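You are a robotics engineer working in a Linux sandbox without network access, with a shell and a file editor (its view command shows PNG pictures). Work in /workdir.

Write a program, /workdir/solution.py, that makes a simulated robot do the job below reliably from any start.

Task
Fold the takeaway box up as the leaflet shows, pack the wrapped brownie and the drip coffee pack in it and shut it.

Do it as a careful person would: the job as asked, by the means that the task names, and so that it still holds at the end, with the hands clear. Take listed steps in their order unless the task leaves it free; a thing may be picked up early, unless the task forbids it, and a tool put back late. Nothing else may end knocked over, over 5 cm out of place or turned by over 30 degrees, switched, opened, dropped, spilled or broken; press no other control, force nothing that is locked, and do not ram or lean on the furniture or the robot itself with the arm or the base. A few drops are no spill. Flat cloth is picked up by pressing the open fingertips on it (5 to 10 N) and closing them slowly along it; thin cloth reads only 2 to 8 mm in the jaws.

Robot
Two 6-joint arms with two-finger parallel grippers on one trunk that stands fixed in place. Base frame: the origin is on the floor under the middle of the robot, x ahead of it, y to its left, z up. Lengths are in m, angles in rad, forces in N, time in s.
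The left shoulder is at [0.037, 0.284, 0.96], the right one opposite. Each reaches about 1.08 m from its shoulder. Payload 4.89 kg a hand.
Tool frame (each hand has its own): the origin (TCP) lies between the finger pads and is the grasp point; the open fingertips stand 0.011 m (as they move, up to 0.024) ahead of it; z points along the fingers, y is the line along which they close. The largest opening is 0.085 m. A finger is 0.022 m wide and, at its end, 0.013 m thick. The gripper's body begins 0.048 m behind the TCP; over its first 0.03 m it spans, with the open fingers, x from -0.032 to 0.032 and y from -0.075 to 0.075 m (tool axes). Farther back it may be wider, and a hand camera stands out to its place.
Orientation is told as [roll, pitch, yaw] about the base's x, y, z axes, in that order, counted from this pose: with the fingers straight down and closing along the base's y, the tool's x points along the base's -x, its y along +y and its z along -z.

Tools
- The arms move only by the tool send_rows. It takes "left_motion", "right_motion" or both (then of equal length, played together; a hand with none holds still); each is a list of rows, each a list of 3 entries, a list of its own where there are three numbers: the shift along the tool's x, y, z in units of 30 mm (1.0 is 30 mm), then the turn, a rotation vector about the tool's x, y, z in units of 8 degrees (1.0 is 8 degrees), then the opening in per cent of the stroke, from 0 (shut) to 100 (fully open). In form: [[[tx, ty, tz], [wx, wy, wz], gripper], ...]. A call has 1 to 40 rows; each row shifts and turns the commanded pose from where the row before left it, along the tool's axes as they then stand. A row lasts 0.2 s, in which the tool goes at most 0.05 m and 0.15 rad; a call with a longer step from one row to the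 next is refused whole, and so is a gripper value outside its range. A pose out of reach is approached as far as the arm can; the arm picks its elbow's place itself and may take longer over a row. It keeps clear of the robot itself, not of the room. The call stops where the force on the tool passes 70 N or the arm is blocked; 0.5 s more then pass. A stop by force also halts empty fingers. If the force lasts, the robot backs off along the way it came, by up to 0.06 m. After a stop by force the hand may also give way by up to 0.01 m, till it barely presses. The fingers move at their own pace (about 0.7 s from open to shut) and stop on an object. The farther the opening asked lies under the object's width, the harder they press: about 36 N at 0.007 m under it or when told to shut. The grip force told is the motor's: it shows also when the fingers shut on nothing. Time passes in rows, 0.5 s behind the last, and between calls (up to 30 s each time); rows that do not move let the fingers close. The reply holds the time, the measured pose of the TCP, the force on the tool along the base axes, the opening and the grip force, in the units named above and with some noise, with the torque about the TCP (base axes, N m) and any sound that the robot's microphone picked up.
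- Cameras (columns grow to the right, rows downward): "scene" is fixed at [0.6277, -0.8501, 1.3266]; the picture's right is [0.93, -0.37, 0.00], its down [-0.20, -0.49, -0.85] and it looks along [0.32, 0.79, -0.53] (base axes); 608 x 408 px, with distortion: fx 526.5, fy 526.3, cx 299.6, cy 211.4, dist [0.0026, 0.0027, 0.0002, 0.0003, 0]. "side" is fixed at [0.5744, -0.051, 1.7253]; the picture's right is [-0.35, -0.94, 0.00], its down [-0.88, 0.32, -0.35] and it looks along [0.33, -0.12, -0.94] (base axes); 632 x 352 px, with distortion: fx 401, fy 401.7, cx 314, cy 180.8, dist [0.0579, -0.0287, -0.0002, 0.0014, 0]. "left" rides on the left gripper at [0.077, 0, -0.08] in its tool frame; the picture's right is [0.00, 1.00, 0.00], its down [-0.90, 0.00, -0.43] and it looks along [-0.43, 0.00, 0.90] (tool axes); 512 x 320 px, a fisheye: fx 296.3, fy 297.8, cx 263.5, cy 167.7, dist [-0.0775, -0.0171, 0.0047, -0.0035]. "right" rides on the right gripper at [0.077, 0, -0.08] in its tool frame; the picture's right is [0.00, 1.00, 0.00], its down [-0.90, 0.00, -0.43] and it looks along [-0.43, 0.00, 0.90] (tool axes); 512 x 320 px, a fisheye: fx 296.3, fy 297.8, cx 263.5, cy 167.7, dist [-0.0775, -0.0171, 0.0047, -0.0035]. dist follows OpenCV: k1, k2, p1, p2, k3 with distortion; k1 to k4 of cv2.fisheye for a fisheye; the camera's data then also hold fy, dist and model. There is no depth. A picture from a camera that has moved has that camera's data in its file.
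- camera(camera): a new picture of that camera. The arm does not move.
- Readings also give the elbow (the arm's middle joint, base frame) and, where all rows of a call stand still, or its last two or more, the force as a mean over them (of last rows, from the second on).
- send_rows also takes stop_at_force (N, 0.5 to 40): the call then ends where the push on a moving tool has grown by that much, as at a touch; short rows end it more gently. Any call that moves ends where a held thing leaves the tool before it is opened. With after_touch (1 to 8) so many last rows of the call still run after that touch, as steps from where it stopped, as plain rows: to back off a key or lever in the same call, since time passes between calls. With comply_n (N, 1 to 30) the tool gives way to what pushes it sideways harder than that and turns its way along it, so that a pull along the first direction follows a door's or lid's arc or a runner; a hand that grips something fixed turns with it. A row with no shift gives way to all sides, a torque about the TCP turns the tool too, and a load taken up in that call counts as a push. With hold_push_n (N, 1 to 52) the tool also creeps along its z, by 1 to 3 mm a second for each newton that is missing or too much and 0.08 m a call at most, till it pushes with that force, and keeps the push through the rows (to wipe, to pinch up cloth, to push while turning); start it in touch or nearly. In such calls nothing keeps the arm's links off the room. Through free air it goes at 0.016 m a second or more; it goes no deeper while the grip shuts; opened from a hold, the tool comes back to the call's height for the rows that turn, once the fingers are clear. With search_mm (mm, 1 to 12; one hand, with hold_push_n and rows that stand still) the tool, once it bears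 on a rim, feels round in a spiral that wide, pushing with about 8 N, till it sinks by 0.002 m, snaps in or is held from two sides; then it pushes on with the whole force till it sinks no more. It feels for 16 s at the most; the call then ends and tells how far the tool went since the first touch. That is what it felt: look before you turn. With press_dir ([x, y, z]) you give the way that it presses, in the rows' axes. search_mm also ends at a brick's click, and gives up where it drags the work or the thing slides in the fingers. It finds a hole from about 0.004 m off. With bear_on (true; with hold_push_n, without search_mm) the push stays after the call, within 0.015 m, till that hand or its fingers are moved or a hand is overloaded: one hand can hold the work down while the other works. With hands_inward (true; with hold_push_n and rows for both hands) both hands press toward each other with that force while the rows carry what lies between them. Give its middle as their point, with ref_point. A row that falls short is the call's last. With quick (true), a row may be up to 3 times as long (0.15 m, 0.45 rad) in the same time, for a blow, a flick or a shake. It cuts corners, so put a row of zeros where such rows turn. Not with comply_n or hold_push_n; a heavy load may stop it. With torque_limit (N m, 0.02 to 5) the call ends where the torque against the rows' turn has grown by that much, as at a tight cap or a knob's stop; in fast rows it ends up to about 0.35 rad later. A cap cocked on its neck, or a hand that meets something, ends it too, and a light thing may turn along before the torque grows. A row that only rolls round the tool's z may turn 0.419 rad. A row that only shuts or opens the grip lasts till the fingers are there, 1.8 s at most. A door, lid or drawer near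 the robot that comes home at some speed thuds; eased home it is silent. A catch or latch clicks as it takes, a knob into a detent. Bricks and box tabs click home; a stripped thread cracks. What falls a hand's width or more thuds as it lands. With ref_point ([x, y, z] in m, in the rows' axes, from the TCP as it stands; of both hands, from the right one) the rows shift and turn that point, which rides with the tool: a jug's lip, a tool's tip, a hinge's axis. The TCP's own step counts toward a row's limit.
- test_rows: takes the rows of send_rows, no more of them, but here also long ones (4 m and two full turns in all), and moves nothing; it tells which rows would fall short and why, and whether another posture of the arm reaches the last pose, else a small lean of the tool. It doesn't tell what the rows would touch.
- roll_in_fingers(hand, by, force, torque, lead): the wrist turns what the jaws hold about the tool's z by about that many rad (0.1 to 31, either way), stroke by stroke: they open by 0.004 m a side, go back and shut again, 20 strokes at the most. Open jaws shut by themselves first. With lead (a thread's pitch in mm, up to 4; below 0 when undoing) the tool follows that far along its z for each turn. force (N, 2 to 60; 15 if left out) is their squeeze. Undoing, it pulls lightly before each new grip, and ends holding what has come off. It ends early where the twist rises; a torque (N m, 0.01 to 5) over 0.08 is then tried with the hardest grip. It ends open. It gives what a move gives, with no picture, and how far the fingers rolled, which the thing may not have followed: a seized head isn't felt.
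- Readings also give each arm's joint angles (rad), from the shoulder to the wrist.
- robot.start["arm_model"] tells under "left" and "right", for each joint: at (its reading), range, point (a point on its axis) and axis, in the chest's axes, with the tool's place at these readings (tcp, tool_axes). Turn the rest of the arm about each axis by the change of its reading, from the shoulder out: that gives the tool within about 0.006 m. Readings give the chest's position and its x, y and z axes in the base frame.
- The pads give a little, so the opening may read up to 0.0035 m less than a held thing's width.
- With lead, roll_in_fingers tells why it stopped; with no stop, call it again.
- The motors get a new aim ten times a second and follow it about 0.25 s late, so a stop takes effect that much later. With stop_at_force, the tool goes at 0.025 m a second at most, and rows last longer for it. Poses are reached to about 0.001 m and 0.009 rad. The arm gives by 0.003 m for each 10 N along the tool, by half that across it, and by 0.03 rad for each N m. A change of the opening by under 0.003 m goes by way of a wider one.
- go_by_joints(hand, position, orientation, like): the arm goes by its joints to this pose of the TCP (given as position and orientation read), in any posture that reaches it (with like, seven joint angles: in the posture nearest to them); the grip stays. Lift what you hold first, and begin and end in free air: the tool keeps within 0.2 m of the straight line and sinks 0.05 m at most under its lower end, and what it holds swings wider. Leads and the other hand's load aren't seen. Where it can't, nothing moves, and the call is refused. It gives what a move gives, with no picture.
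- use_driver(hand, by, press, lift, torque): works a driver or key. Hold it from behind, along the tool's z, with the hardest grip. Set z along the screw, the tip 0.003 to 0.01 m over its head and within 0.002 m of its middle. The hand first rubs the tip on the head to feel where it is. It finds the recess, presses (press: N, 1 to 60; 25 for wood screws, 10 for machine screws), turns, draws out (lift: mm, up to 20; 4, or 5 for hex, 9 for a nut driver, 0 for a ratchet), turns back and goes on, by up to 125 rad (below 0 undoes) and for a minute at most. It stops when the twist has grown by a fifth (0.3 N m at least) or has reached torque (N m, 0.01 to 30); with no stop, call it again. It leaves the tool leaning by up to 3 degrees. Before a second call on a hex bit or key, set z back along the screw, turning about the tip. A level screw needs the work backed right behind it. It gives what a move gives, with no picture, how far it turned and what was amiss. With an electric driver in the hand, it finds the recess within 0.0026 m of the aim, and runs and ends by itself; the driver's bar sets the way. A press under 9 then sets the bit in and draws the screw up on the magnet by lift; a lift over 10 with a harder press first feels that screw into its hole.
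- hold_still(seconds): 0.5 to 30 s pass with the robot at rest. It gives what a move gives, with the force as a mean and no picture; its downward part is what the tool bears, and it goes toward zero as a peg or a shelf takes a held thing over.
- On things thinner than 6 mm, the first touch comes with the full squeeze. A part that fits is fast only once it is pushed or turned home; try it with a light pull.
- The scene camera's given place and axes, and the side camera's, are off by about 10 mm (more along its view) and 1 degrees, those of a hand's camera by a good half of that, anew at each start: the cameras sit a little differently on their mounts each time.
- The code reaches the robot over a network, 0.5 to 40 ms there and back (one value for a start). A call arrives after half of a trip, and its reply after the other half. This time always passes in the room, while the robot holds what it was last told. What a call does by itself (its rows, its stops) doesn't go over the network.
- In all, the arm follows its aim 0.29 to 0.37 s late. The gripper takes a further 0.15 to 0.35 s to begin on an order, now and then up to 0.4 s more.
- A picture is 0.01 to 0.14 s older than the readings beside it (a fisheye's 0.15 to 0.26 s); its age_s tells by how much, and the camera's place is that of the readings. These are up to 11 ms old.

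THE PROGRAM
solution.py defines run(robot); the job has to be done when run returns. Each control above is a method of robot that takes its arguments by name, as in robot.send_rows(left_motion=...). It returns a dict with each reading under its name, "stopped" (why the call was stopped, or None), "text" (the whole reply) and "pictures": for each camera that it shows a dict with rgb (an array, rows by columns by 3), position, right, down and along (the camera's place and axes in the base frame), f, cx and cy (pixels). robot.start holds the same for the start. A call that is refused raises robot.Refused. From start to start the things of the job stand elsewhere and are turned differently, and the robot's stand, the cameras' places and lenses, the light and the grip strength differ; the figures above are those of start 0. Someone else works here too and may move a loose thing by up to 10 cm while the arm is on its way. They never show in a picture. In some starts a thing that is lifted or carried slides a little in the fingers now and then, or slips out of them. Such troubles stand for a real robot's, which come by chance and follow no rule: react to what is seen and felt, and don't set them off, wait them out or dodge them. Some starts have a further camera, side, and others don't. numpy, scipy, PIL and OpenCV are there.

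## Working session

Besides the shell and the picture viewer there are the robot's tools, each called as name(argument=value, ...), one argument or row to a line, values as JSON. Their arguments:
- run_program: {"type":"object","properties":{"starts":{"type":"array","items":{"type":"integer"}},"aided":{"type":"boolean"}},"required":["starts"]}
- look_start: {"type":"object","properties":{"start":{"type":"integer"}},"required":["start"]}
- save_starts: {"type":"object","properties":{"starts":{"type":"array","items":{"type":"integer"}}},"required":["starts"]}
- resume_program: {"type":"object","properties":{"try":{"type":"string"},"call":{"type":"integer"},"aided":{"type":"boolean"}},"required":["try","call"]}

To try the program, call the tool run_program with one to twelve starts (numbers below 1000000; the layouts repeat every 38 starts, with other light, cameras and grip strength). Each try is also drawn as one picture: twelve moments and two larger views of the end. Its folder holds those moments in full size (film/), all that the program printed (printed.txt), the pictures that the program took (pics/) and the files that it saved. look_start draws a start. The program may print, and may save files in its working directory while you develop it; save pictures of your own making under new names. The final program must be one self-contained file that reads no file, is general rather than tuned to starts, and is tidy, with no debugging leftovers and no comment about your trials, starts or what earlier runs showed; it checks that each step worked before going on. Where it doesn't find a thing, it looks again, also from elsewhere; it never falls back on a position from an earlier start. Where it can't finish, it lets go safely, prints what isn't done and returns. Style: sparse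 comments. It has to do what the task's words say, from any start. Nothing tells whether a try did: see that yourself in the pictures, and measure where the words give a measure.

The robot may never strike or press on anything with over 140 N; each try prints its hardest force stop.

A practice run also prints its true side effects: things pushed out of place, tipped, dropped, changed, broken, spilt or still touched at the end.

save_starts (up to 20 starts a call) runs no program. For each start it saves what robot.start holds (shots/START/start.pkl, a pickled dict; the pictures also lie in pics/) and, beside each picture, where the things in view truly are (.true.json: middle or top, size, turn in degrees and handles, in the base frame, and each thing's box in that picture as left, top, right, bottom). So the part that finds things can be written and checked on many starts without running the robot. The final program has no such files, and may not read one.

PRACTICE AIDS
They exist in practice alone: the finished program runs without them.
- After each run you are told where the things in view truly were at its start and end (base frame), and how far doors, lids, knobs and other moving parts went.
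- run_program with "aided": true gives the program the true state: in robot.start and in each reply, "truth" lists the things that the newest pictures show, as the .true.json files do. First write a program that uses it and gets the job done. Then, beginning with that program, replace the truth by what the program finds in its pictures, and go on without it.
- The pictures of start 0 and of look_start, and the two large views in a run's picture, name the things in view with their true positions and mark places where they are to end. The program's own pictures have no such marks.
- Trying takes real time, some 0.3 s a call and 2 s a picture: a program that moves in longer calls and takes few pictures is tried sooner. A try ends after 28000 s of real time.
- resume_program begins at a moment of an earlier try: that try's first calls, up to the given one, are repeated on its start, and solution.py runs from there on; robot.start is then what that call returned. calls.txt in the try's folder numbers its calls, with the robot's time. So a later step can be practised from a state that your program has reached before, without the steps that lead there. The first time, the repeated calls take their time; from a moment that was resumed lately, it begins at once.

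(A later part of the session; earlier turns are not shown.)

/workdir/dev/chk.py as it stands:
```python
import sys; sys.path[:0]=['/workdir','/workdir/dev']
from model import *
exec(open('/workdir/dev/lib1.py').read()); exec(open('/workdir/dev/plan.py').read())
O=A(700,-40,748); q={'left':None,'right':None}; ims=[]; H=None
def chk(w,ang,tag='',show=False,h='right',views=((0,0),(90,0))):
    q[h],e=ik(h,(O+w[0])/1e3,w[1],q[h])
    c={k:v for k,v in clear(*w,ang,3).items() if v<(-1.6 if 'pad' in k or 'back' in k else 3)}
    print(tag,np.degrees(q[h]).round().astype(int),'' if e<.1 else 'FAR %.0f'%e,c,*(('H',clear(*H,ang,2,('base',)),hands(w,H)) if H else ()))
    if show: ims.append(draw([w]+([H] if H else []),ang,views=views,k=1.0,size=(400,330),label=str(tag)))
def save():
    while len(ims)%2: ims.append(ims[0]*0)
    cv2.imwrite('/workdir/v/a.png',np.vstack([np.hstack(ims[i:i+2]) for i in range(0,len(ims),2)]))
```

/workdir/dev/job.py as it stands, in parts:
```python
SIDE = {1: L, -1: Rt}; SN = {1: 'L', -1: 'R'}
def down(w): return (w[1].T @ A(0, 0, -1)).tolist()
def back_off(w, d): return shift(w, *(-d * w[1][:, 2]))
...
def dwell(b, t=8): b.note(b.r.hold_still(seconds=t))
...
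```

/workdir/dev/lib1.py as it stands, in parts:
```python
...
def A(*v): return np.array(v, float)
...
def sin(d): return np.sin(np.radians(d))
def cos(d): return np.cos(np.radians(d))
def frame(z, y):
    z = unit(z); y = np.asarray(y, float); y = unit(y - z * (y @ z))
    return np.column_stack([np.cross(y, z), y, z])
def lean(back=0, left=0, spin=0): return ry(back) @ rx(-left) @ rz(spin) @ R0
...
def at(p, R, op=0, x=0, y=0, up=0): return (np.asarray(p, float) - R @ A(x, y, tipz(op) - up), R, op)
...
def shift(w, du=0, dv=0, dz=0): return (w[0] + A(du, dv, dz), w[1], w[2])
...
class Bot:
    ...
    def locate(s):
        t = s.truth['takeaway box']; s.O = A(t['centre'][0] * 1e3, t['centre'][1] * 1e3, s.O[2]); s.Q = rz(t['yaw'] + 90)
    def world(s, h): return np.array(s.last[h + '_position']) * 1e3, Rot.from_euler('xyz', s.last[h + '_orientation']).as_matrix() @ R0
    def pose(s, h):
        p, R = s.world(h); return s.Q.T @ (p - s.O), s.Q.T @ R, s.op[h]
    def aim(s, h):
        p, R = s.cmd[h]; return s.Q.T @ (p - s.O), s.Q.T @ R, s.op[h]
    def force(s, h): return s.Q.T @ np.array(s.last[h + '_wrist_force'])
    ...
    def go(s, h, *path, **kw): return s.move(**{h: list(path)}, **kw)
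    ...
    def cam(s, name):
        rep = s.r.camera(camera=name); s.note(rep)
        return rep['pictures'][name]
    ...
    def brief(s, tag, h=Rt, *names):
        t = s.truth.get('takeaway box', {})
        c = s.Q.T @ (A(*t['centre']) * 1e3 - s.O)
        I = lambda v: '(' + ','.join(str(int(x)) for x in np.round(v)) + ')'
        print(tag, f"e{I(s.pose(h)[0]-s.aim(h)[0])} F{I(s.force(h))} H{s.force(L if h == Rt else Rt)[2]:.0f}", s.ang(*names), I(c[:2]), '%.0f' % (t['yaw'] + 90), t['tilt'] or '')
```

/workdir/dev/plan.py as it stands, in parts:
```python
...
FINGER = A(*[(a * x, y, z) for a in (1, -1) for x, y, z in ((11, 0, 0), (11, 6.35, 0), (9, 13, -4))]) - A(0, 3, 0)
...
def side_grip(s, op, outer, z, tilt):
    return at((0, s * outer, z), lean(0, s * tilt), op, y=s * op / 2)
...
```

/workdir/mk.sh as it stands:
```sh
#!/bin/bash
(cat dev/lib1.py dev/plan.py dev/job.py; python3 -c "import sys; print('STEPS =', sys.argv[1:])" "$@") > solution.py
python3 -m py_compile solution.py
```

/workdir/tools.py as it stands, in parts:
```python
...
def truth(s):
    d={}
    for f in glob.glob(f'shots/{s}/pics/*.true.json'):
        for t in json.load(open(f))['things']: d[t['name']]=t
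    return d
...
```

View /workdir/v/a.png

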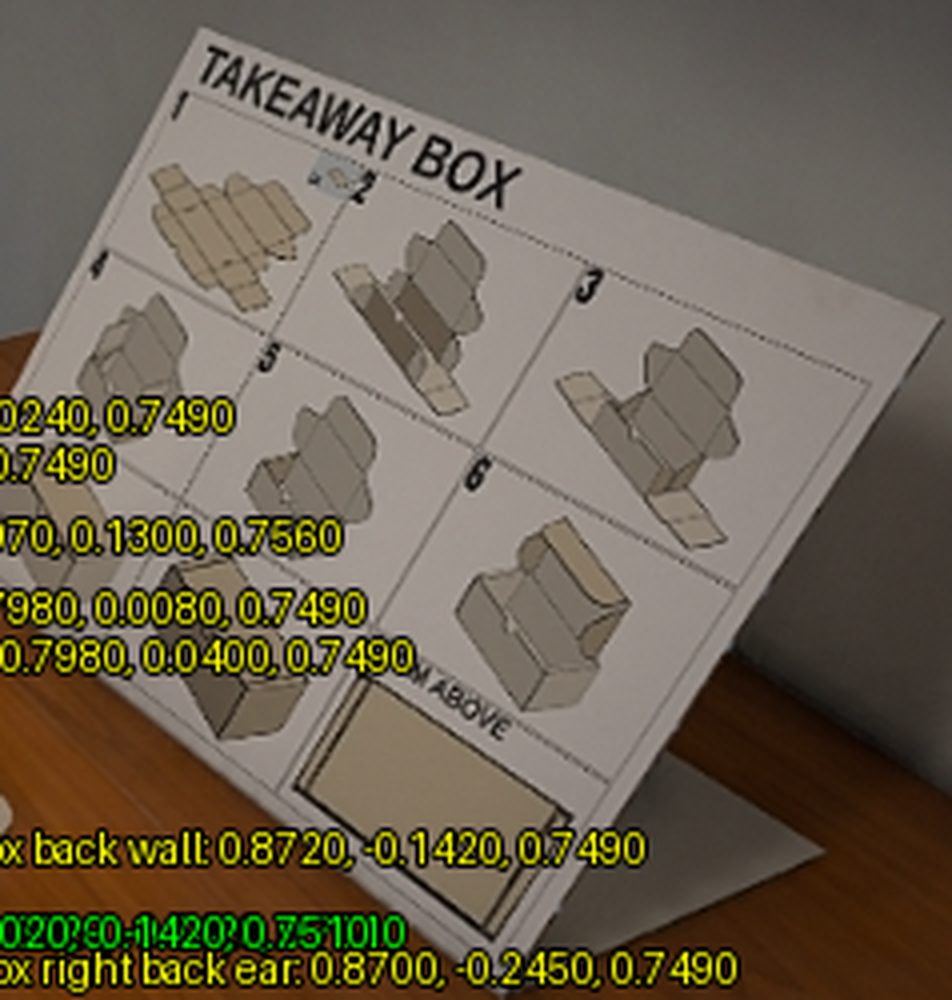

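View /workdir/v/b.png

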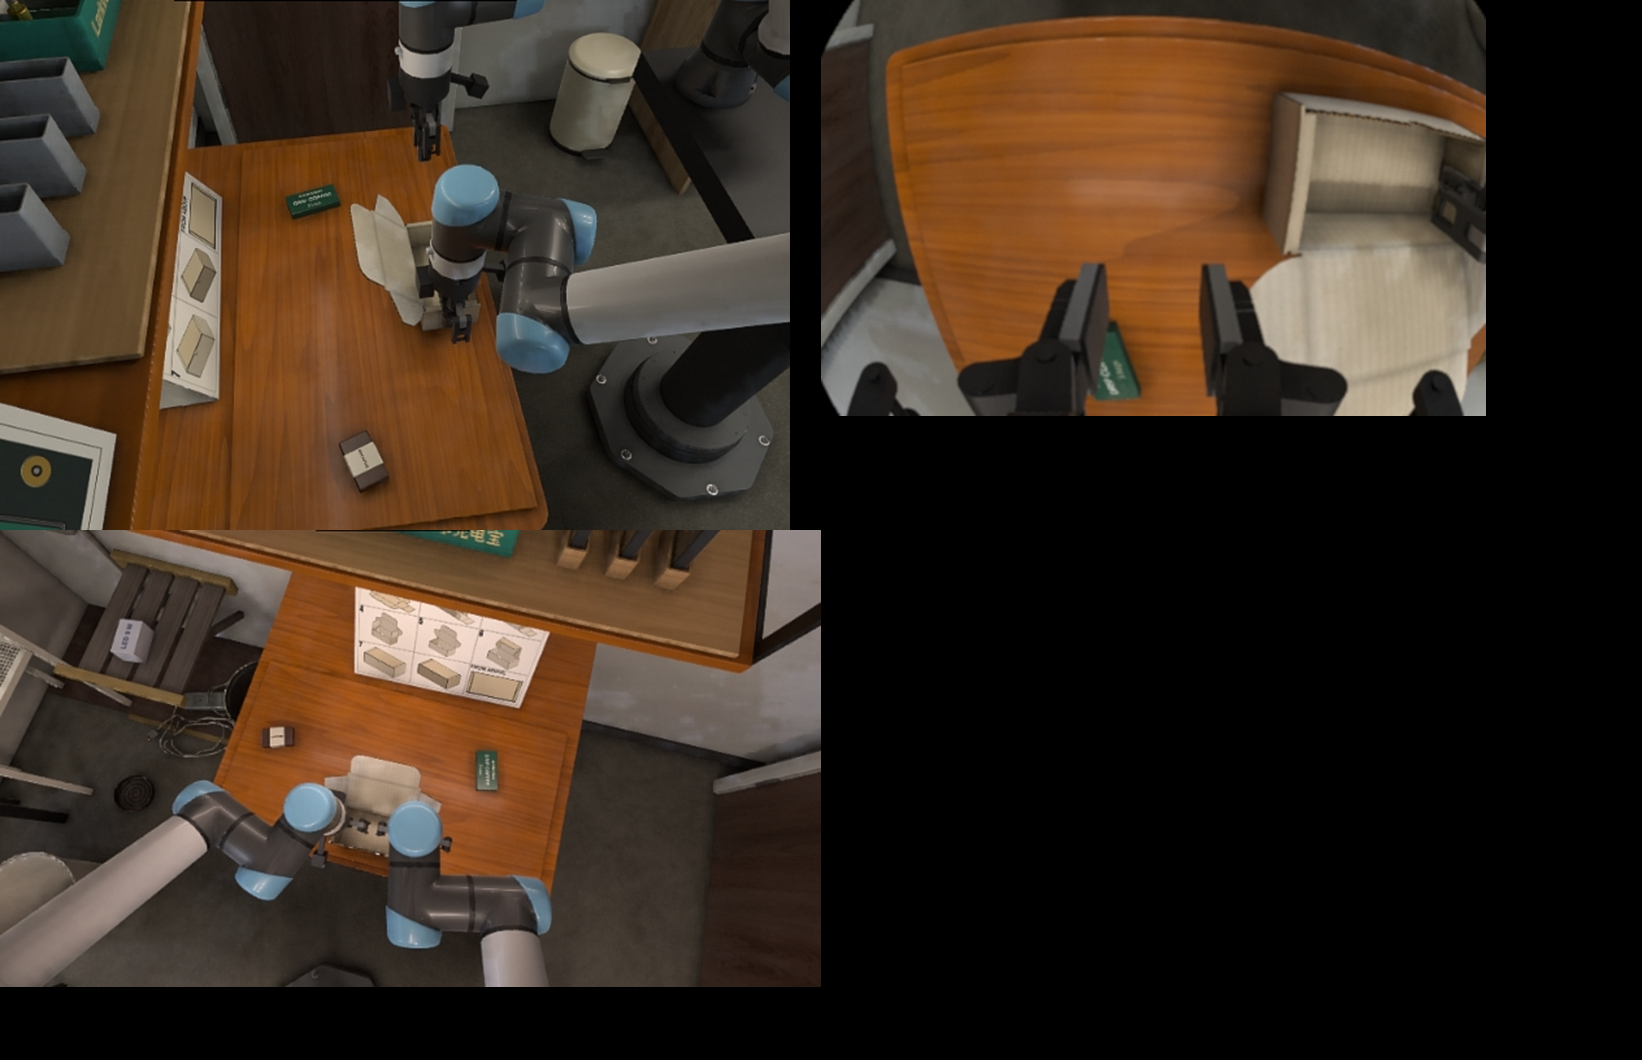

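```bash
cd /workdir; cat >> dev/plan.py <<'EOF'
def way(a): return A(cos(a), 0, sin(a))
HINGE = A(43, 0, 59.8)
def flap_pinch(s, a, f, op):
    d = way(a + f); R = frame(-(cos(30) * s * V + sin(30) * d), -s * way(a + f + 90))
    return (HINGE + 84.5 * way(a) + 24 * d + 48 * s * V - 24 * R[:, 2], R, op)
def wing_push(s, a, w, op, reach=35):
    r, n = way(a), way(a + 90)
    R = frame(-(cos(30) * s * V + sin(30) * r), -s * n)
    m = s * sin(w) * V - cos(w) * n
    p = HINGE + 50 * r + s * (77 + reach * cos(w)) * V + reach * sin(w) * n + 1.5 * m
    F = (FINGER * A(1, -s, 1)) @ R.T
    p = p - m * (F @ m).min()
    if op is None: op = (p - HINGE) @ n - 3 + 2
    return at(p, R, op, y=-s * (op / 2 + 3))
def wall_grip(s, op=0, u=-18, tilt=15):
    w = at((u, 89.5 * s, 20), lean(-tilt), max(op, 9.7), y=s * 9.7 / 2); return (w[0], w[1], op)
EOF
cat > /tmp/c.py <<'EOF'
exec(open('/workdir/dev/chk.py').read())
base=dict(F=91,B=91,lid=-44,eFL=90,eFR=90,eBL=90,eBR=90,oL=90,oR=90,tL=84,tR=84,iL=96,iR=96)
s=-1; H=side_grip(1,9.7,89.5,14,0); V3=((0,0),(90,0))
for f,op in ((0,85),(0,3),(50,3),(100,3),(60,40)):
    chk(flap_pinch(s,47,f,op),{**base,'flap':f},('flap',f),f==100,'right')
base['flap']=58
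for w,op in ((-25,45),(0,45),(30,45),(60,45),(90,45),(120,None),(140,None),(158,None)):
    p=wing_push(s,47,w,op); chk(p,{**base,'wR':max(w,0)},('wing',w,round(p[2])),w in(0,90,158),'right')
H=None; base['wR']=95
for op in (0,30): chk(wall_grip(-1,op),base,'grip',False,'right')
H=wall_grip(-1); s=1
for w,op in ((-25,45),(90,45),(158,None)):
    p=wing_push(s,47,w,op); chk(p,{**base,'wL':max(w,0)},('wing',w,round(p[2])),False,'left')
save()
EOF
python3 /tmp/c.py
```

```text
('flap', 0) [ -2  66  35  56  32 -93]  {} H {'oL:pad+': -0.0, 'iL:pad-': 0.0} (107.4, 'wrist')
('flap', 0) [ -2  66  35  56  32 -93]  {} H {'oL:pad+': -0.0, 'iL:pad-': 0.0} (116.9, 'body')
('flap', 50) [ -3  46  82 130  30 -95]  {} H {'oL:pad+': -0.0, 'iL:pad-': 0.0} (99.9, 'body')
('flap', 100) [ -3  54  95 203  27 -94]  {} H {'flap:side': 0.1, 'oL:pad+': -0.0, 'iL:pad-': 0.0} (86.5, 'cpl-')
('flap', 60) [ -3  45  87 144  29 -95]  {} H {'oL:pad+': -0.0, 'iL:pad-': 0.0} (86.7, 'cpl-')
('wing', -25, 45) [ -6  70  38  59  34 -98]  {'wR:fol+': 2.2} H {'oL:pad+': -0.0, 'iL:pad-': 0.0} (149.4, 'cpl-')
('wing', 0, 45) [ -7  67  43  60  35 -98]  {} H {'oL:pad+': -0.0, 'iL:pad-': 0.0} (150.2, 'cpl-')
('wing', 30, 45) [ -7  64  48  61  35 -99]  {} H {'oL:pad+': -0.0, 'iL:pad-': 0.0} (143.5, 'cpl-')
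('wing', 60, 45) [ -6  61  52  63  34 -98]  {} H {'oL:pad+': -0.0, 'iL:pad-': 0.0} (127.6, 'cpl-')
('wing', 90, 45) [ -5  59  54  65  33 -96]  {} H {'oL:pad+': -0.0, 'iL:pad-': 0.0} (109.2, 'cpl-')
('wing', 120, 33) [ -4  59  55  66  33 -95]  {} H {'oL:pad+': -0.0, 'iL:pad-': 0.0} (93.7, 'cpl-')
('wing', 140, 27) [ -3  59  54  67  32 -94]  {'lid:kn-': 1.4} H {'oL:pad+': -0.0, 'iL:pad-': 0.0} (86.7, 'cpl-')
('wing', 158, 18) [ -2  60  53  68  32 -93]  {'lid:kn-': 1.3, 'flap:kn-': 1.3, 'wR:kn-': 1.4} H {'oL:pad+': -0.0, 'iL:pad-': 0.0} (84.7, 'cpl-')
grip [ 16  38 102 154  94  15]  {'F:fol+': -1.2, 'F:kn+': -5.6, 'F:fol-': 2.7, 'eFR:pad-': -1.9, 'oR:pad-': -4.5, 'oR:fol-': 1.1, 'tR:fol+': 1.2, 'tR:fol-': 1.2, 'iR:pad+': -4.5, 'iR:fol+': 1.2}
grip [ 16  38 102 154  94  15]  {'F:fol+': -1.2, 'F:kn+': -6.4}
('wing', -25, 45) [  0  71  38  65  30 -91]  {'wL:fol-': 2.2} H {'F:fol+': -1.2, 'F:kn+': -5.6, 'eFR:pad+': -1.2, 'eFR:pad-': -1.9, 'oR:pad+': 1.9, 'oR:pad-': -4.5, 'oR:back-': 1.5, 'oR:fol-': 1.1, 'tR:pad+': -0.2, 'tR:fol+': 1.2, 'tR:pad-': -0.7, 'tR:back-': 1.8, 'tR:fol-': 1.2, 'iR:pad+': -4.5, 'iR:back+': 1.5, 'iR:fol+': 1.2, 'iR:pad-': 1.8} (173.7, 'cpl+')
('wing', 90, 45) [  1  60  53  72  29 -89]  {} H {'F:fol+': -1.2, 'F:kn+': -5.6, 'eFR:pad+': -1.2, 'eFR:pad-': -1.9, 'oR:pad+': 1.9, 'oR:pad-': -4.5, 'oR:back-': 1.5, 'oR:fol-': 1.1, 'tR:pad+': -0.2, 'tR:fol+': 1.2, 'tR:pad-': -0.7, 'tR:back-': 1.8, 'tR:fol-': 1.2, 'iR:pad+': -4.5, 'iR:back+': 1.5, 'iR:fol+': 1.2, 'iR:pad-': 1.8} (133.7, 'cpl+')
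('wing', 158, 18) [  3  61  52  75  28 -85]  {'lid:kn+': 1.3, 'flap:kn+': 1.3, 'wL:kn+': 1.4} H {'F:fol+': -1.2, 'F:kn+': -5.6, 'eFR:pad+': -1.2, 'eFR:pad-': -1.9, 'oR:pad+': 1.9, 'oR:pad-': -4.5, 'oR:back-': 1.5, 'oR:fol-': 1.1, 'tR:pad+': -0.2, 'tR:fol+': 1.2, 'tR:pad-': -0.7, 'tR:back-': 1.8, 'tR:fol-': 1.2, 'iR:pad+': -4.5, 'iR:back+': 1.5, 'iR:fol+': 1.2, 'iR:pad-': 1.8} (111.1, 'cpl+')
```

View /workdir/v/a.png

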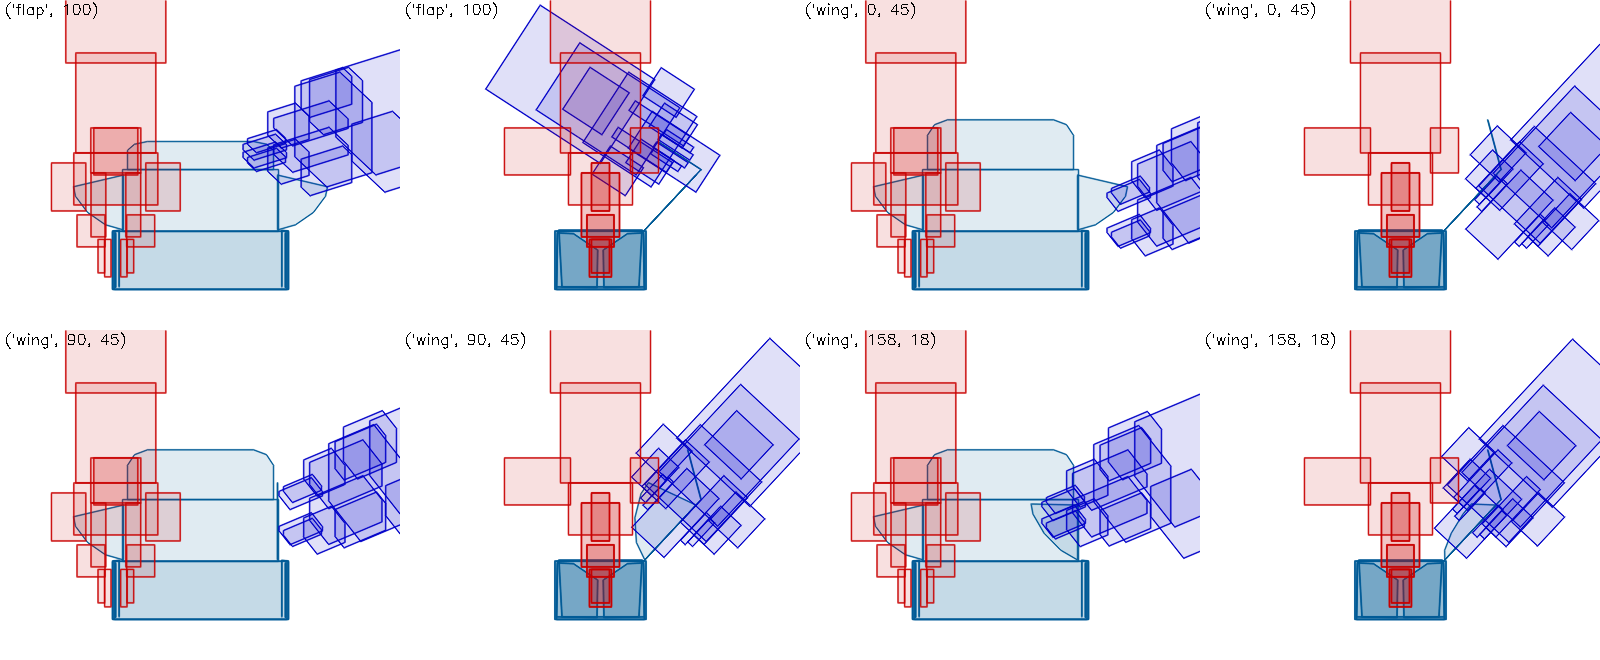

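```bash
cd /workdir; cat >> dev/plan.py <<'EOF'
def wall_grip(s, op=0, u=-8, tilt=12):
    w = at((u, 84.7 * s, 23), lean(-tilt), 9.7); return (w[0], w[1], op)
EOF
cat >> dev/job.py <<'EOF'
def grip_wall(b, s, push=12):
    h = SIDE[s]
    b.go(h, back_off(wall_grip(s, 30), 70)); b.go(h, wall_grip(s, 30), step=12); b.go(h, wall_grip(s), wait=4); w = b.aim(h)
    b.go(h, w, wait=3, hold_push_n=push, bear_on=True, press_dir=down(w)); b.brief('grip', h, 'lid'); print(b.last[h + '_opening'])
def let_wall(b, s):
    h = SIDE[s]; b.go(h, shift(b.aim(h), dz=0.5)); b.cmd[h] = b.world(h); w = b.aim(h); print('let', b.force(h), b.pose(h)[0] - wall_grip(s)[0])
    b.go(h, (w[0], w[1], 30), wait=3); print('let', b.force(h), b.pose(h)[0] - wall_grip(s)[0]); b.go(h, back_off(wall_grip(s, 30), 75))
def flap(b, s):
    h = SIDE[s]; P = lambda f, op=0, a=47: flap_pinch(s, a, f, op); N = ('lid', 'flap')
    b.go(h, shift(back_off(P(0, 70), 60), -30, 0, 50), back_off(P(0, 70), 50)); b.go(h, P(0, 70), step=12); b.go(h, P(0), wait=4); b.brief(f"in {b.last[h + '_opening']}", h, *N)
    b.go(h, *[P(f) for f in range(10, 101, 10)], step=10); dwell(b, 5); b.brief('max', h, *N)
    b.go(h, P(85), P(70), P(55, 0, 42)); b.go(h, P(55, 45, 42), wait=3); b.go(h, back_off(P(55, 45, 42), 85)); b.cam('scene'); b.brief('off', h, *N)
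def wing(b, s):
    h = SIDE[s]; P = lambda w, op=45, a=47: wing_push(s, a, w, op); N = ('lid', 'flap', 'w' + SN[s])
    b.go(h, shift(back_off(P(-25), 60), dz=20), back_off(P(-25), 40)); b.go(h, P(-25), step=12)
    for seg in ((0, 15, 30, 45), (60, 75, 90), (105, 120)):
        b.go(h, *[P(w) for w in seg], step=8); b.brief(str(seg[-1]), h, *N)
    b.go(h, P(135, None), P(147, None), P(158, None), step=5, wait=3); dwell(b); b.brief(f"max {b.last[h + '_opening']} {b.last[h + '_grasp_force']}", h, *N)
    b.go(h, P(158, None, 36), step=5)
    b.go(h, P(135, 45, 42), P(110, 45, 44), P(80, 45, 44), back_off(P(80, 45, 44), 50), step=8); b.cam('scene'); b.brief('off', h, *N)
def swap2(b):
    let_wall(b, 1); b.go(L, shift(b.aim(L), dv=130, dz=20)); b.locate()
    b.go(Rt, shift(b.aim(Rt), -40, -20, 70)); grip_wall(b, -1); b.locate()
def regrip(b):
    h = L; w = b.pose(h); b.go(h, w); b.go(h, (w[0], w[1], 30), wait=3); b.go(h, shift(b.aim(h), dz=60)); b.go(Rt, shift(b.aim(Rt), dv=-90, dz=20)); grip_wall(b, 1); b.locate()
EOF
./mk.sh 'regrip(b)' 'flap(b,-1)' 'wing(b,-1)' 'swap2(b)' 'wing(b,1)' 'let_wall(b,-1)' 'park(b)'
```

```text
(no output)
```

resume_program(
  try="054_start2",
  call=193,
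  aided=true,
)

```text
start 2: the program ran to its end; ended at 511 s after 52 calls; force stops 0; side effects: none; picture: runs/055_start2/film.png
truly, at the start (base frame, m): takeaway box middle [0.75, -0.04, 0.749], turned -90.0 degrees; wrapped brownie middle [0.855, 0.251, 0.756], turned 109.0 degrees; takeaway box inside top [0.754, -0.04, 0.751], turned -90.0 degrees; drip coffee pack middle [0.904, -0.25, 0.756], turned -167.0 degrees; takeaway box left inner wall middle [0.75, 0.141, 0.749], turned to -0.0 degrees (shut 90.0, open 0.0); takeaway box left wall top middle [0.75, 0.11, 0.749], turned to -0.0 degrees (shut 90.0, open 0.0); takeaway box left front ear middle [0.679, 0.064, 0.749], turned to -0.0 degrees (shut 90.0, open 0.0); takeaway box right inner wall middle [0.75, -0.221, 0.749], turned to -0.0 degrees (shut 90.0, open 0.0); takeaway box left outer wall middle [0.75, 0.078, 0.749], turned to 0.0 degrees (shut 90.0, open 0.0); takeaway box right front ear middle [0.679, -0.144, 0.749], turned to -0.0 degrees (shut 90.0, open 0.0); takeaway box right wall top middle [0.75, -0.19, 0.749], turned to -0.0 degrees (shut 90.0, open 0.0); takeaway box right outer wall middle [0.75, -0.158, 0.749], turned to 0.0 degrees (shut 90.0, open 0.0); takeaway box left back ear middle [0.821, 0.064, 0.749], turned to 0.0 degrees (shut 90.0, open 0.0); takeaway box right back ear middle [0.821, -0.144, 0.749], turned to 0.0 degrees (shut 90.0, open 0.0); takeaway box front wall middle [0.677, -0.04, 0.749], turned to 0.0 degrees (shut 90.0, open 0.0); takeaway box left lid wing middle [0.894, 0.058, 0.749], turned to 0.0 degrees (shut 90.0, open 0.0)
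truly, at the end (base frame, m): takeaway box middle [0.698, -0.042, 0.749], turned -88.0 degrees; wrapped brownie middle [0.855, 0.251, 0.756], turned 109.0 degrees; takeaway box inside top [0.702, -0.042, 0.751], turned -88.0 degrees; drip coffee pack middle [0.904, -0.25, 0.756], turned -167.0 degrees; takeaway box left lid wing middle [0.748, 0.058, 0.848], turned to 1.5 degrees (shut 90.0, open 0.0); takeaway box right lid wing middle [0.749, -0.136, 0.85], turned to 21.4 degrees (shut 90.0, open 0.0); takeaway box left wall top middle [0.695, 0.043, 0.808], turned to 85.7 degrees (shut 90.0, open 0.0); takeaway box left back ear middle [0.719, 0.044, 0.776], turned to 89.3 degrees (shut 90.0, open 0.0); takeaway box right wall top middle [0.702, -0.127, 0.808], turned to 81.0 degrees (shut 90.0, open 0.0); takeaway box left outer wall middle [0.695, 0.047, 0.779], turned to 89.5 degrees (shut 90.0, open 0.0); takeaway box left inner wall middle [0.695, 0.039, 0.78], turned to 93.5 degrees (shut 90.0, open 0.0); takeaway box lid middle [0.753, -0.04, 0.848], turned to -17.4 degrees (shut 90.0, open 0.0); takeaway box tuck flap middle [0.752, -0.04, 0.911], turned to 45.7 degrees (shut 90.0, open 0.0); takeaway box right outer wall middle [0.702, -0.13, 0.779], turned to 89.6 degrees (shut 90.0, open 0.0); takeaway box right front ear middle [0.677, -0.128, 0.776], turned to 89.4 degrees (shut 90.0, open 0.0); takeaway box right inner wall middle [0.702, -0.123, 0.78], turned to 98.2 degrees (shut 90.0, open 0.0)
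truly, parts that move: takeaway box left inner wall turns from 90 (shut) to 0 (open) degrees: -0 at the start, -0 to 109.7 on the way, 93.5 at the end; takeaway box left wall top turns from 90 (shut) to 0 (open) degrees: -0 at the start, -0 to 98.2 on the way, 85.7 at the end; takeaway box left front ear turns from 90 (shut) to 0 (open) degrees: -0 at the start, -39 to 154.3 on the way, 89.4 at the end; takeaway box right inner wall turns from 90 (shut) to 0 (open) degrees: -0 at the start, -0 to 108.8 on the way, 98.2 at the end; takeaway box left outer wall turns from 90 (shut) to 0 (open) degrees: 0 at the start, -0.1 to 90.5 on the way, 89.5 at the end; takeaway box right front ear turns from 90 (shut) to 0 (open) degrees: -0 at the start, -0 to 94.3 on the way, 89.4 at the end; takeaway box right wall top turns from 90 (shut) to 0 (open) degrees: -0 at the start, -0 to 98.1 on the way, 81 at the end; takeaway box right outer wall turns from 90 (shut) to 0 (open) degrees: 0 at the start, -0.1 to 90.5 on the way, 89.6 at the end
-- regrip(b) 403.8
grip e(0,0,0) F(-3,3,12) H-1 lid=-44 (1,0) 2 
0.0095
-- flap(b,-1) 415.8
in 0.0029 e(1,0,1) F(0,0,0) H13 lid=-44 flap=-1 (0,0) 2 
max e(1,0,1) F(0,-2,3) H12 lid=-42 flap=100 (0,0) 2 
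off e(-1,0,0) F(-1,0,-1) H11 lid=-50 flap=56 (0,0) 2 
-- wing(b,-1) 438.4
45 e(0,0,0) F(1,-1,-1) H11 wR=21 (0,-1) 2 1
90 e(2,-1,-1) F(1,-4,-1) H11 wR=41 (0,0) 2 1
120 e(0,-4,2) F(2,-12,1) H13 wR=48 lid=-3 (1,1) 3 3
max 0.0186 1.6 e(0,-1,0) F(1,-3,1) H11 wR=22 lid=-6 flap=45 (0,0) 3 
off e(1,0,1) F(0,0,0) H12 wR=22 lid=-18 (0,-1) 2 
-- swap2(b) 463.6
let [ 1.2  0.7 10.4] [-0.9 -0.4 -1.7]
let [-0.3 -0.6 -0.5] [-1.  -0.4 -1.7]
   > heard: click
grip e(0,0,0) F(-2,2,13) H0 lid=-18 (0,0) 2 
0.0096
-- wing(b,1) 478.8
45 e(-1,0,-1) F(0,0,0) H12 wL=6 (0,0) 2 1
90 e(-1,1,0) F(2,2,0) H12 wL=12 lid=-2 (-1,1) 3 1
120 e(1,1,-1) F(3,1,0) H12 wL=1 lid=-2 (-1,1) 3 1
max 0.0179 1.4 e(1,2,1) F(1,4,2) H12 wL=1 lid=-9 flap=45 (0,-1) 2 
off e(0,0,-1) F(0,0,0) H12 wL=2 lid=-17 (0,0) 2 
-- let_wall(b,-1) 505.0
let [-0.2 -0.9  9.9] [ 1.  -0.3  0.7]
let [-0.8 -0.8  0.7] [ 0.9 -0.3  0.8]
-- park(b) 509.3
end e(0,0,-1) F(1,0,0) H-0 iL=94 oL=90 tL=86 eBL=89 tR=81 wR=21 iR=98 oR=90 eFR=89 wL=2 lid=-17 flap=46 (-1,0) 2
```

```bash
cd /workdir; cat >> dev/plan.py <<'EOF'
def wing_pinch(s, a, w, op):
    r, n = way(a), way(a + 90); d = s * cos(w) * V + sin(w) * n
    R = frame(-(cos(30) * d + sin(30) * r), sin(w) * V - s * cos(w) * n)
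    return (HINGE + 46 * r + 77 * s * V + 20 * d - 24 * R[:, 2], R, op)
EOF
cat > /tmp/c.py <<'EOF'
exec(open('/workdir/dev/chk.py').read())
base=dict(F=91,B=91,lid=-47,eFL=90,eFR=90,eBL=90,eBR=90,oL=90,oR=90,tL=84,tR=84,iL=96,iR=96,flap=56)
s=-1; H=wall_grip(1,9.7)
for w,op in ((0,60),(0,3),(50,3),(80,3),(100,3),(62,36)):
    p=wing_pinch(s,44,w,op); chk(p,{**base,'wR':w},('wing',w),w in(100,0),'right')
save()
EOF
python3 /tmp/c.py | cut -c1-250
cat >> dev/job.py <<'EOF'
def wing(b, s):
    h = SIDE[s]; N = ('lid', 'flap', 'w' + SN[s])
    G = lambda w, op=0: wing_pinch(s, 44, w, op); P = lambda w, op=45, a=44: wing_push(s, a, w, op)
    b.go(h, shift(back_off(G(0, 55), 70), dz=30), back_off(G(0, 55), 50)); b.go(h, G(0, 55), step=12); b.go(h, G(0), wait=4); b.brief(f"in {b.last[h + '_opening']}", h, *N)
    b.go(h, *[G(w) for w in range(10, 101, 10)], step=10); dwell(b, 4); b.brief('max', h, *N)
    b.go(h, G(85), G(70), G(56)); b.go(h, G(56, 36), wait=3); b.go(h, back_off(G(56, 36), 45), shift(back_off(G(30, 45), 50), dv=15 * s), back_off(P(30), 30)); b.brief('off', h, *N)
    for seg in ((35, 50, 62, 75, 90), (105, 120)):
        b.go(h, *[P(w) for w in seg], step=8); b.brief(str(seg[-1]), h, *N)
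    b.go(h, P(135, None), P(147, None), P(158, None), step=5, wait=3); dwell(b); b.brief(f"max {b.last[h + '_opening']} {b.last[h + '_grasp_force']}", h, *N)
    b.go(h, P(158, None, 34), step=5)
    b.go(h, P(135, 45, 40), P(110, 45, 42), P(80, 45, 42), back_off(P(80, 45, 42), 50), step=8); b.cam('scene'); b.brief('off', h, *N)
EOF
./mk.sh 'regrip(b)' 'flap(b,-1)' 'wing(b,-1)' 'swap2(b)' 'wing(b,1)' 'let_wall(b,-1)' 'park(b)'
```

```text
('wing', 0) [ -6  62  49  60  34 -97]  {} H {'oL:pad+': 0.0, 'tL:pad+': 0.1, 'tL:pad-': -0.0, 'iL:pad-': -0.0} (140.5, 'cpl-')
('wing', 0) [ -6  62  49  60  34 -97]  {} H {'oL:pad+': 0.0, 'tL:pad+': 0.1, 'tL:pad-': -0.0, 'iL:pad-': -0.0} (144.3, 'cpl-')
('wing', 50) [  1  39  88 134  56 -22]  {} H {'oL:pad+': 0.0, 'tL:pad+': 0.1, 'tL:pad-': -0.0, 'iL:pad-': -0.0} (118.6, 'cpl-')
('wing', 80) [ 11  37  87 139  84   6]  {} H {'oL:pad+': 0.0, 'tL:pad+': 0.1, 'tL:pad-': -0.0, 'iL:pad-': -0.0} (77.4, 'wrist')
('wing', 100) [ 18  40  79 130 102  23]  {} H {'oL:pad+': 0.0, 'tL:pad+': 0.1, 'tL:pad-': -0.0, 'iL:pad-': -0.0} (15.5, 'wrist')
('wing', 62) [  4  37  89 139  67 -10]  {} H {'oL:pad+': 0.0, 'tL:pad+': 0.1, 'tL:pad-': -0.0, 'iL:pad-': -0.0} (93.1, 'cpl-')
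```

resume_program(
  try="054_start2",
  call=193,
  aided=true,
)

```text
start 2: the program ran to its end; ended at 546 s after 62 calls; force stops 0; side effects: none; picture: runs/056_start2/film.png
truly, at the start (base frame, m): takeaway box middle [0.75, -0.04, 0.749], turned -90.0 degrees; wrapped brownie middle [0.855, 0.251, 0.756], turned 109.0 degrees; takeaway box inside top [0.754, -0.04, 0.751], turned -90.0 degrees; drip coffee pack middle [0.904, -0.25, 0.756], turned -167.0 degrees; takeaway box left inner wall middle [0.75, 0.141, 0.749], turned to -0.0 degrees (shut 90.0, open 0.0); takeaway box left wall top middle [0.75, 0.11, 0.749], turned to -0.0 degrees (shut 90.0, open 0.0); takeaway box left front ear middle [0.679, 0.064, 0.749], turned to -0.0 degrees (shut 90.0, open 0.0); takeaway box right inner wall middle [0.75, -0.221, 0.749], turned to -0.0 degrees (shut 90.0, open 0.0); takeaway box left outer wall middle [0.75, 0.078, 0.749], turned to 0.0 degrees (shut 90.0, open 0.0); takeaway box right front ear middle [0.679, -0.144, 0.749], turned to -0.0 degrees (shut 90.0, open 0.0); takeaway box right wall top middle [0.75, -0.19, 0.749], turned to -0.0 degrees (shut 90.0, open 0.0); takeaway box right outer wall middle [0.75, -0.158, 0.749], turned to 0.0 degrees (shut 90.0, open 0.0); takeaway box left back ear middle [0.821, 0.064, 0.749], turned to 0.0 degrees (shut 90.0, open 0.0); takeaway box right back ear middle [0.821, -0.144, 0.749], turned to 0.0 degrees (shut 90.0, open 0.0); takeaway box front wall middle [0.677, -0.04, 0.749], turned to 0.0 degrees (shut 90.0, open 0.0); takeaway box left lid wing middle [0.894, 0.058, 0.749], turned to 0.0 degrees (shut 90.0, open 0.0)
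truly, at the end (base frame, m): takeaway box middle [0.701, -0.039, 0.749], turned -88.0 degrees; wrapped brownie middle [0.856, 0.251, 0.756], turned 109.0 degrees; takeaway box inside top [0.705, -0.039, 0.751], turned -88.0 degrees; drip coffee pack middle [0.905, -0.25, 0.756], turned -167.0 degrees; takeaway box left lid wing middle [0.763, 0.04, 0.849], turned to 89.7 degrees (shut 90.0, open 0.0); takeaway box left wall top middle [0.698, 0.046, 0.808], turned to 85.4 degrees (shut 90.0, open 0.0); takeaway box right wall top middle [0.705, -0.125, 0.808], turned to 81.8 degrees (shut 90.0, open 0.0); takeaway box right lid wing middle [0.768, -0.114, 0.849], turned to 90.4 degrees (shut 90.0, open 0.0); takeaway box left outer wall middle [0.698, 0.049, 0.779], turned to 89.5 degrees (shut 90.0, open 0.0); takeaway box left inner wall middle [0.698, 0.042, 0.78], turned to 93.8 degrees (shut 90.0, open 0.0); takeaway box tuck flap middle [0.811, -0.035, 0.884], turned to 56.0 degrees (shut 90.0, open 0.0); takeaway box lid middle [0.778, -0.037, 0.833], turned to -53.5 degrees (shut 90.0, open 0.0); takeaway box right outer wall middle [0.705, -0.128, 0.779], turned to 89.6 degrees (shut 90.0, open 0.0); takeaway box right inner wall middle [0.704, -0.121, 0.78], turned to 97.4 degrees (shut 90.0, open 0.0); takeaway box back wall middle [0.745, -0.038, 0.779], turned to 90.7 degrees (shut 90.0, open 0.0); box board middle [0.836, -0.04, 0.744], turned -90.0 degrees
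truly, parts that move: takeaway box left inner wall turns from 90 (shut) to 0 (open) degrees: -0 at the start, -0 to 95.9 on the way, 93.8 at the end; takeaway box left wall top turns from 90 (shut) to 0 (open) degrees: -0 at the start, -0 to 85.7 on the way, 85.4 at the end; takeaway box left front ear turns from 90 (shut) to 0 (open) degrees: -0 at the start, -0 to -0 on the way, -0 at the end; takeaway box right inner wall turns from 90 (shut) to 0 (open) degrees: -0 at the start, -0 to 101.1 on the way, 97.4 at the end; takeaway box left outer wall turns from 90 (shut) to 0 (open) degrees: 0 at the start, 0 to 90.4 on the way, 89.5 at the end; takeaway box right front ear turns from 90 (shut) to 0 (open) degrees: -0 at the start, -0 to -0 on the way, -0 at the end; takeaway box right wall top turns from 90 (shut) to 0 (open) degrees: -0 at the start, -0 to 81.8 on the way, 81.8 at the end; takeaway box right outer wall turns from 90 (shut) to 0 (open) degrees: 0 at the start, 0 to 90.4 on the way, 89.6 at the end
-- regrip(b) 403.8
grip e(0,0,0) F(-3,2,12) H0 lid=-44 (1,1) 2 
0.0095
-- flap(b,-1) 415.8
in 0.0026 e(0,-1,1) F(0,-1,0) H12 lid=-43 flap=-1 (0,-1) 2 
max e(0,-1,1) F(0,-3,3) H11 lid=-42 flap=99 (1,-1) 2 
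off e(-1,0,0) F(1,0,-1) H11 lid=-50 flap=56 (0,-1) 2 
-- wing(b,-1) 438.9
in 0.003 e(1,1,1) F(1,0,0) H12 wR=0 lid=-47 flap=56 (0,-1) 2 
max e(1,0,1) F(2,-3,0) H11 wR=100 lid=-48 flap=56 (0,-1) 2 1
off e(-1,0,0) F(0,0,0) H10 wR=56 lid=-47 flap=56 (0,-1) 2 
90 e(0,0,0) F(1,-1,0) H11 wR=91 lid=-44 flap=56 (1,-1) 2 1
120 e(0,0,0) F(-1,-2,1) H12 wR=120 lid=-44 flap=56 (1,-1) 3 1
max 0.0186 0.6 e(0,0,0) F(0,-1,0) H11 wR=155 lid=-48 flap=56 (1,-1) 3 1
off e(0,0,0) F(-1,0,-1) H11 wR=91 lid=-54 flap=56 (1,-1) 3 
-- swap2(b) 481.8
let [ 0.5  0.5 11.8] [-1.1 -1.1 -2.4]
let [-0.1  0.1  0.1] [-1.1 -1.1 -2.3]
   > heard: click
grip e(0,0,0) F(-2,-1,10) H-1 lid=-54 (0,2) 2 
0.0096
-- wing(b,1) 496.9
in 0.0032 e(0,0,-1) F(0,0,0) H12 wL=0 lid=-48 flap=56 (1,0) 2 
max e(1,0,0) F(1,-1,0) H11 wL=100 lid=-46 flap=56 (1,0) 2 
off e(1,0,0) F(-1,1,0) H12 wL=56 lid=-46 flap=56 (1,0) 2 
90 e(-1,-1,0) F(0,1,-2) H11 wL=88 lid=-44 flap=56 (1,0) 2 1
120 e(0,0,0) F(0,1,1) H11 wL=118 lid=-45 flap=56 (2,0) 2 1
max 0.0188 1.4 e(-1,1,0) F(0,0,1) H11 wL=154 lid=-47 flap=56 (2,0) 2 1
off e(-1,0,-1) F(0,0,-1) H11 wL=90 lid=-54 flap=56 (1,0) 2 
-- let_wall(b,-1) 540.1
let [-0.3 -1.1 11.8] [ 1.1 -0.8 -0. ]
let [-1.2 -0.7 -0.8] [ 1.  -0.8  0.1]
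-- park(b) 544.4
end e(0,1,-2) F(1,0,0) H0 iL=94 oL=90 tL=85 tR=82 wR=90 iR=97 oR=90 wL=90 B=91 lid=-54 flap=56 (1,0) 2
```

```bash
cd /workdir; python3 -c "
from tools import *
for s in range(38):
    t=truth(s); b=t['takeaway box']; o=[]
    for n in ('drip coffee pack','wrapped brownie'):
        if n in t:
            c=t[n]['centre']; d=min(np.hypot(c[0]-.06,c[1]-y) for y in (.42,-.42))
            o.append('(%4d,%4d) %4d r%3d %s'%(c[0]*1e3,c[1]*1e3,(t[n]['yaw']+90)%180-90,d*1e3,'x'.join('%d'%round(v*1e3) for v in t[n]['size'])))
        else: o.append('-')
    print(s,'box(%d,%d,%d) %d'%(b['centre'][0]*1e3,b['centre'][1]*1e3,b['centre'][2]*1e3,b['yaw']+90),*o, sep=' | ')
"
```

```text
0 | box(798,-142,749) 0 | ( 986,-415)  -23 r926 95x48x16 | ( 897, 130)  -33 r885 75x46x17
1 | box(629,-205,749) 45 | ( 917,-178)   30 r890 95x48x16 | ( 475,  31)   77 r568 75x46x17
2 | box(750,-40,749) 0 | ( 904,-250)   13 r860 95x48x16 | ( 855, 251)  -71 r812 75x46x17
3 | box(749,-42,749) 0 | ( 842,-310)    5 r789 95x48x16 | ( 930, 197)  -26 r898 75x46x17
4 | box(700,-134,749) 45 | ( 974,-125)   54 r960 95x48x16 | ( 652, 172)   13 r641 75x46x17
5 | box(750,-40,749) 0 | ( 899,-322)   82 r844 95x48x16 | ( 889, 197)    9 r858 75x46x17
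6 | box(750,60,749) 0 | ( 937,-161)   70 r914 95x48x16 | ( 937, 242)   83 r894 75x46x17
7 | box(757,-5,749) 20 | ( 865,-306)   48 r813 95x48x16 | ( 834, 246)  -16 r793 75x46x17
8 | box(832,4,749) 229 | ( 869,-306)   28 r816 95x48x16 | ( 890, 211)   84 r855 75x46x17
9 | box(743,62,749) 1 | ( 940,-194)   85 r908 95x48x16 | ( 857, 238)  -18 r817 75x46x17
10 | box(770,-66,749) 18 | ( 942,-233)   12 r901 95x48x16 | ( 806, 243)   89 r766 75x46x17
11 | box(750,-90,749) 0 | ( 948,-281)  -19 r898 95x48x16 | ( 939, 178)  -28 r911 75x46x17
12 | box(742,-38,749) 1 | ( 957,-276)   65 r908 95x48x16 | ( 787, 227)  -47 r752 75x46x17
13 | box(793,-139,749) -1 | ( 993,-352)  -73 r935 95x48x16 | ( 886, 155)  -86 r867 75x46x17
14 | box(737,58,749) 0 | ( 889,-171)  -36 r865 95x48x16 | ( 815, 349)  -28 r758 75x46x17
15 | box(750,10,749) 0 | ( 838,-266)  -59 r793 95x48x16 | ( 909, 290)   70 r858 75x46x17
16 | box(800,10,749) 0 | ( 921,-247)   37 r878 95x48x16 | (1012, 208)   52 r976 75x46x17
17 | box(746,-34,749) 1 | ( 854,-259)   -1 r810 95x48x16 | ( 842, 249)  -57 r800 75x46x17
18 | box(744,49,749) 0 | ( 928,-188)  -25 r898 95x48x16 | ( 884, 277)   -5 r836 75x46x17
19 | box(800,10,749) 0 | ( 992,-231)  -76 r950 95x48x16 | ( 872, 296)   -9 r821 75x46x17
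20 | box(750,60,749) 0 | ( 864,-208)  -31 r831 95x48x16 | ( 957, 269)  -82 r909 75x46x17
21 | box(747,40,749) 6 | ( 864,-237)   10 r824 95x48x16 | ( 967, 276)  -31 r918 75x46x17
22 | box(750,-40,749) 0 | ( 897,-310)   74 r844 95x48x16 | ( 934, 233)   59 r893 75x46x17
23 | box(750,10,749) 0 | ( 939,-258)  -31 r893 95x48x16 | ( 885, 276)   89 r837 75x46x17
24 | box(750,-140,749) 0 | ( 933,-352)  -79 r875 95x48x16 | ( 910,  95)   50 r910 75x46x17
25 | box(800,10,749) 0 | ( 961,-259)   -6 r915 95x48x16 | ( 879, 241)  -88 r838 75x46x17
26 | box(740,63,749) -1 | ( 887,-214)  -82 r852 95x48x16 | ( 900, 287)   39 r850 75x46x17
27 | box(750,-43,749) 0 | ( 911,-264)  -82 r865 95x48x16 | ( 853, 209)   56 r820 75x46x17
28 | box(719,41,749) -1 | ( 886,-198)  -60 r855 95x48x16 | ( 904, 273)   32 r856 75x46x17
29 | box(750,-140,749) 0 | ( 896,-404)   58 r836 95x48x16 | ( 918, 102)   19 r915 75x46x17
30 | box(750,-40,749) 0 | ( 966,-238)   86 r924 95x48x16 | ( 882, 231)  -73 r843 75x46x17
31 | box(800,10,749) 0 | (1020,-182)    1 r990 95x48x16 | ( 894, 208)  -86 r860 75x46x17
32 | box(748,-33,749) 1 | ( 847,-313)   71 r794 95x48x16 | ( 928, 172)   -9 r902 75x46x17
33 | box(800,-40,749) 0 | ( 997,-259)   19 r950 95x48x16 | ( 942, 249)   47 r898 75x46x17
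34 | box(743,47,749) 0 | ( 891,-178)  -14 r865 95x48x16 | ( 883, 265)  -79 r837 75x46x17
35 | box(750,-140,749) 0 | ( 923,-422)   78 r863 95x48x16 | ( 905,  73)  -80 r913 75x46x17
36 | box(750,60,749) 0 | ( 848,-230)   80 r810 95x48x16 | ( 847, 301)   69 r795 75x46x17
37 | box(750,-90,749) 0 | ( 923,-287)  -16 r873 95x48x16 | ( 866, 148)   28 r850 75x46x17
```

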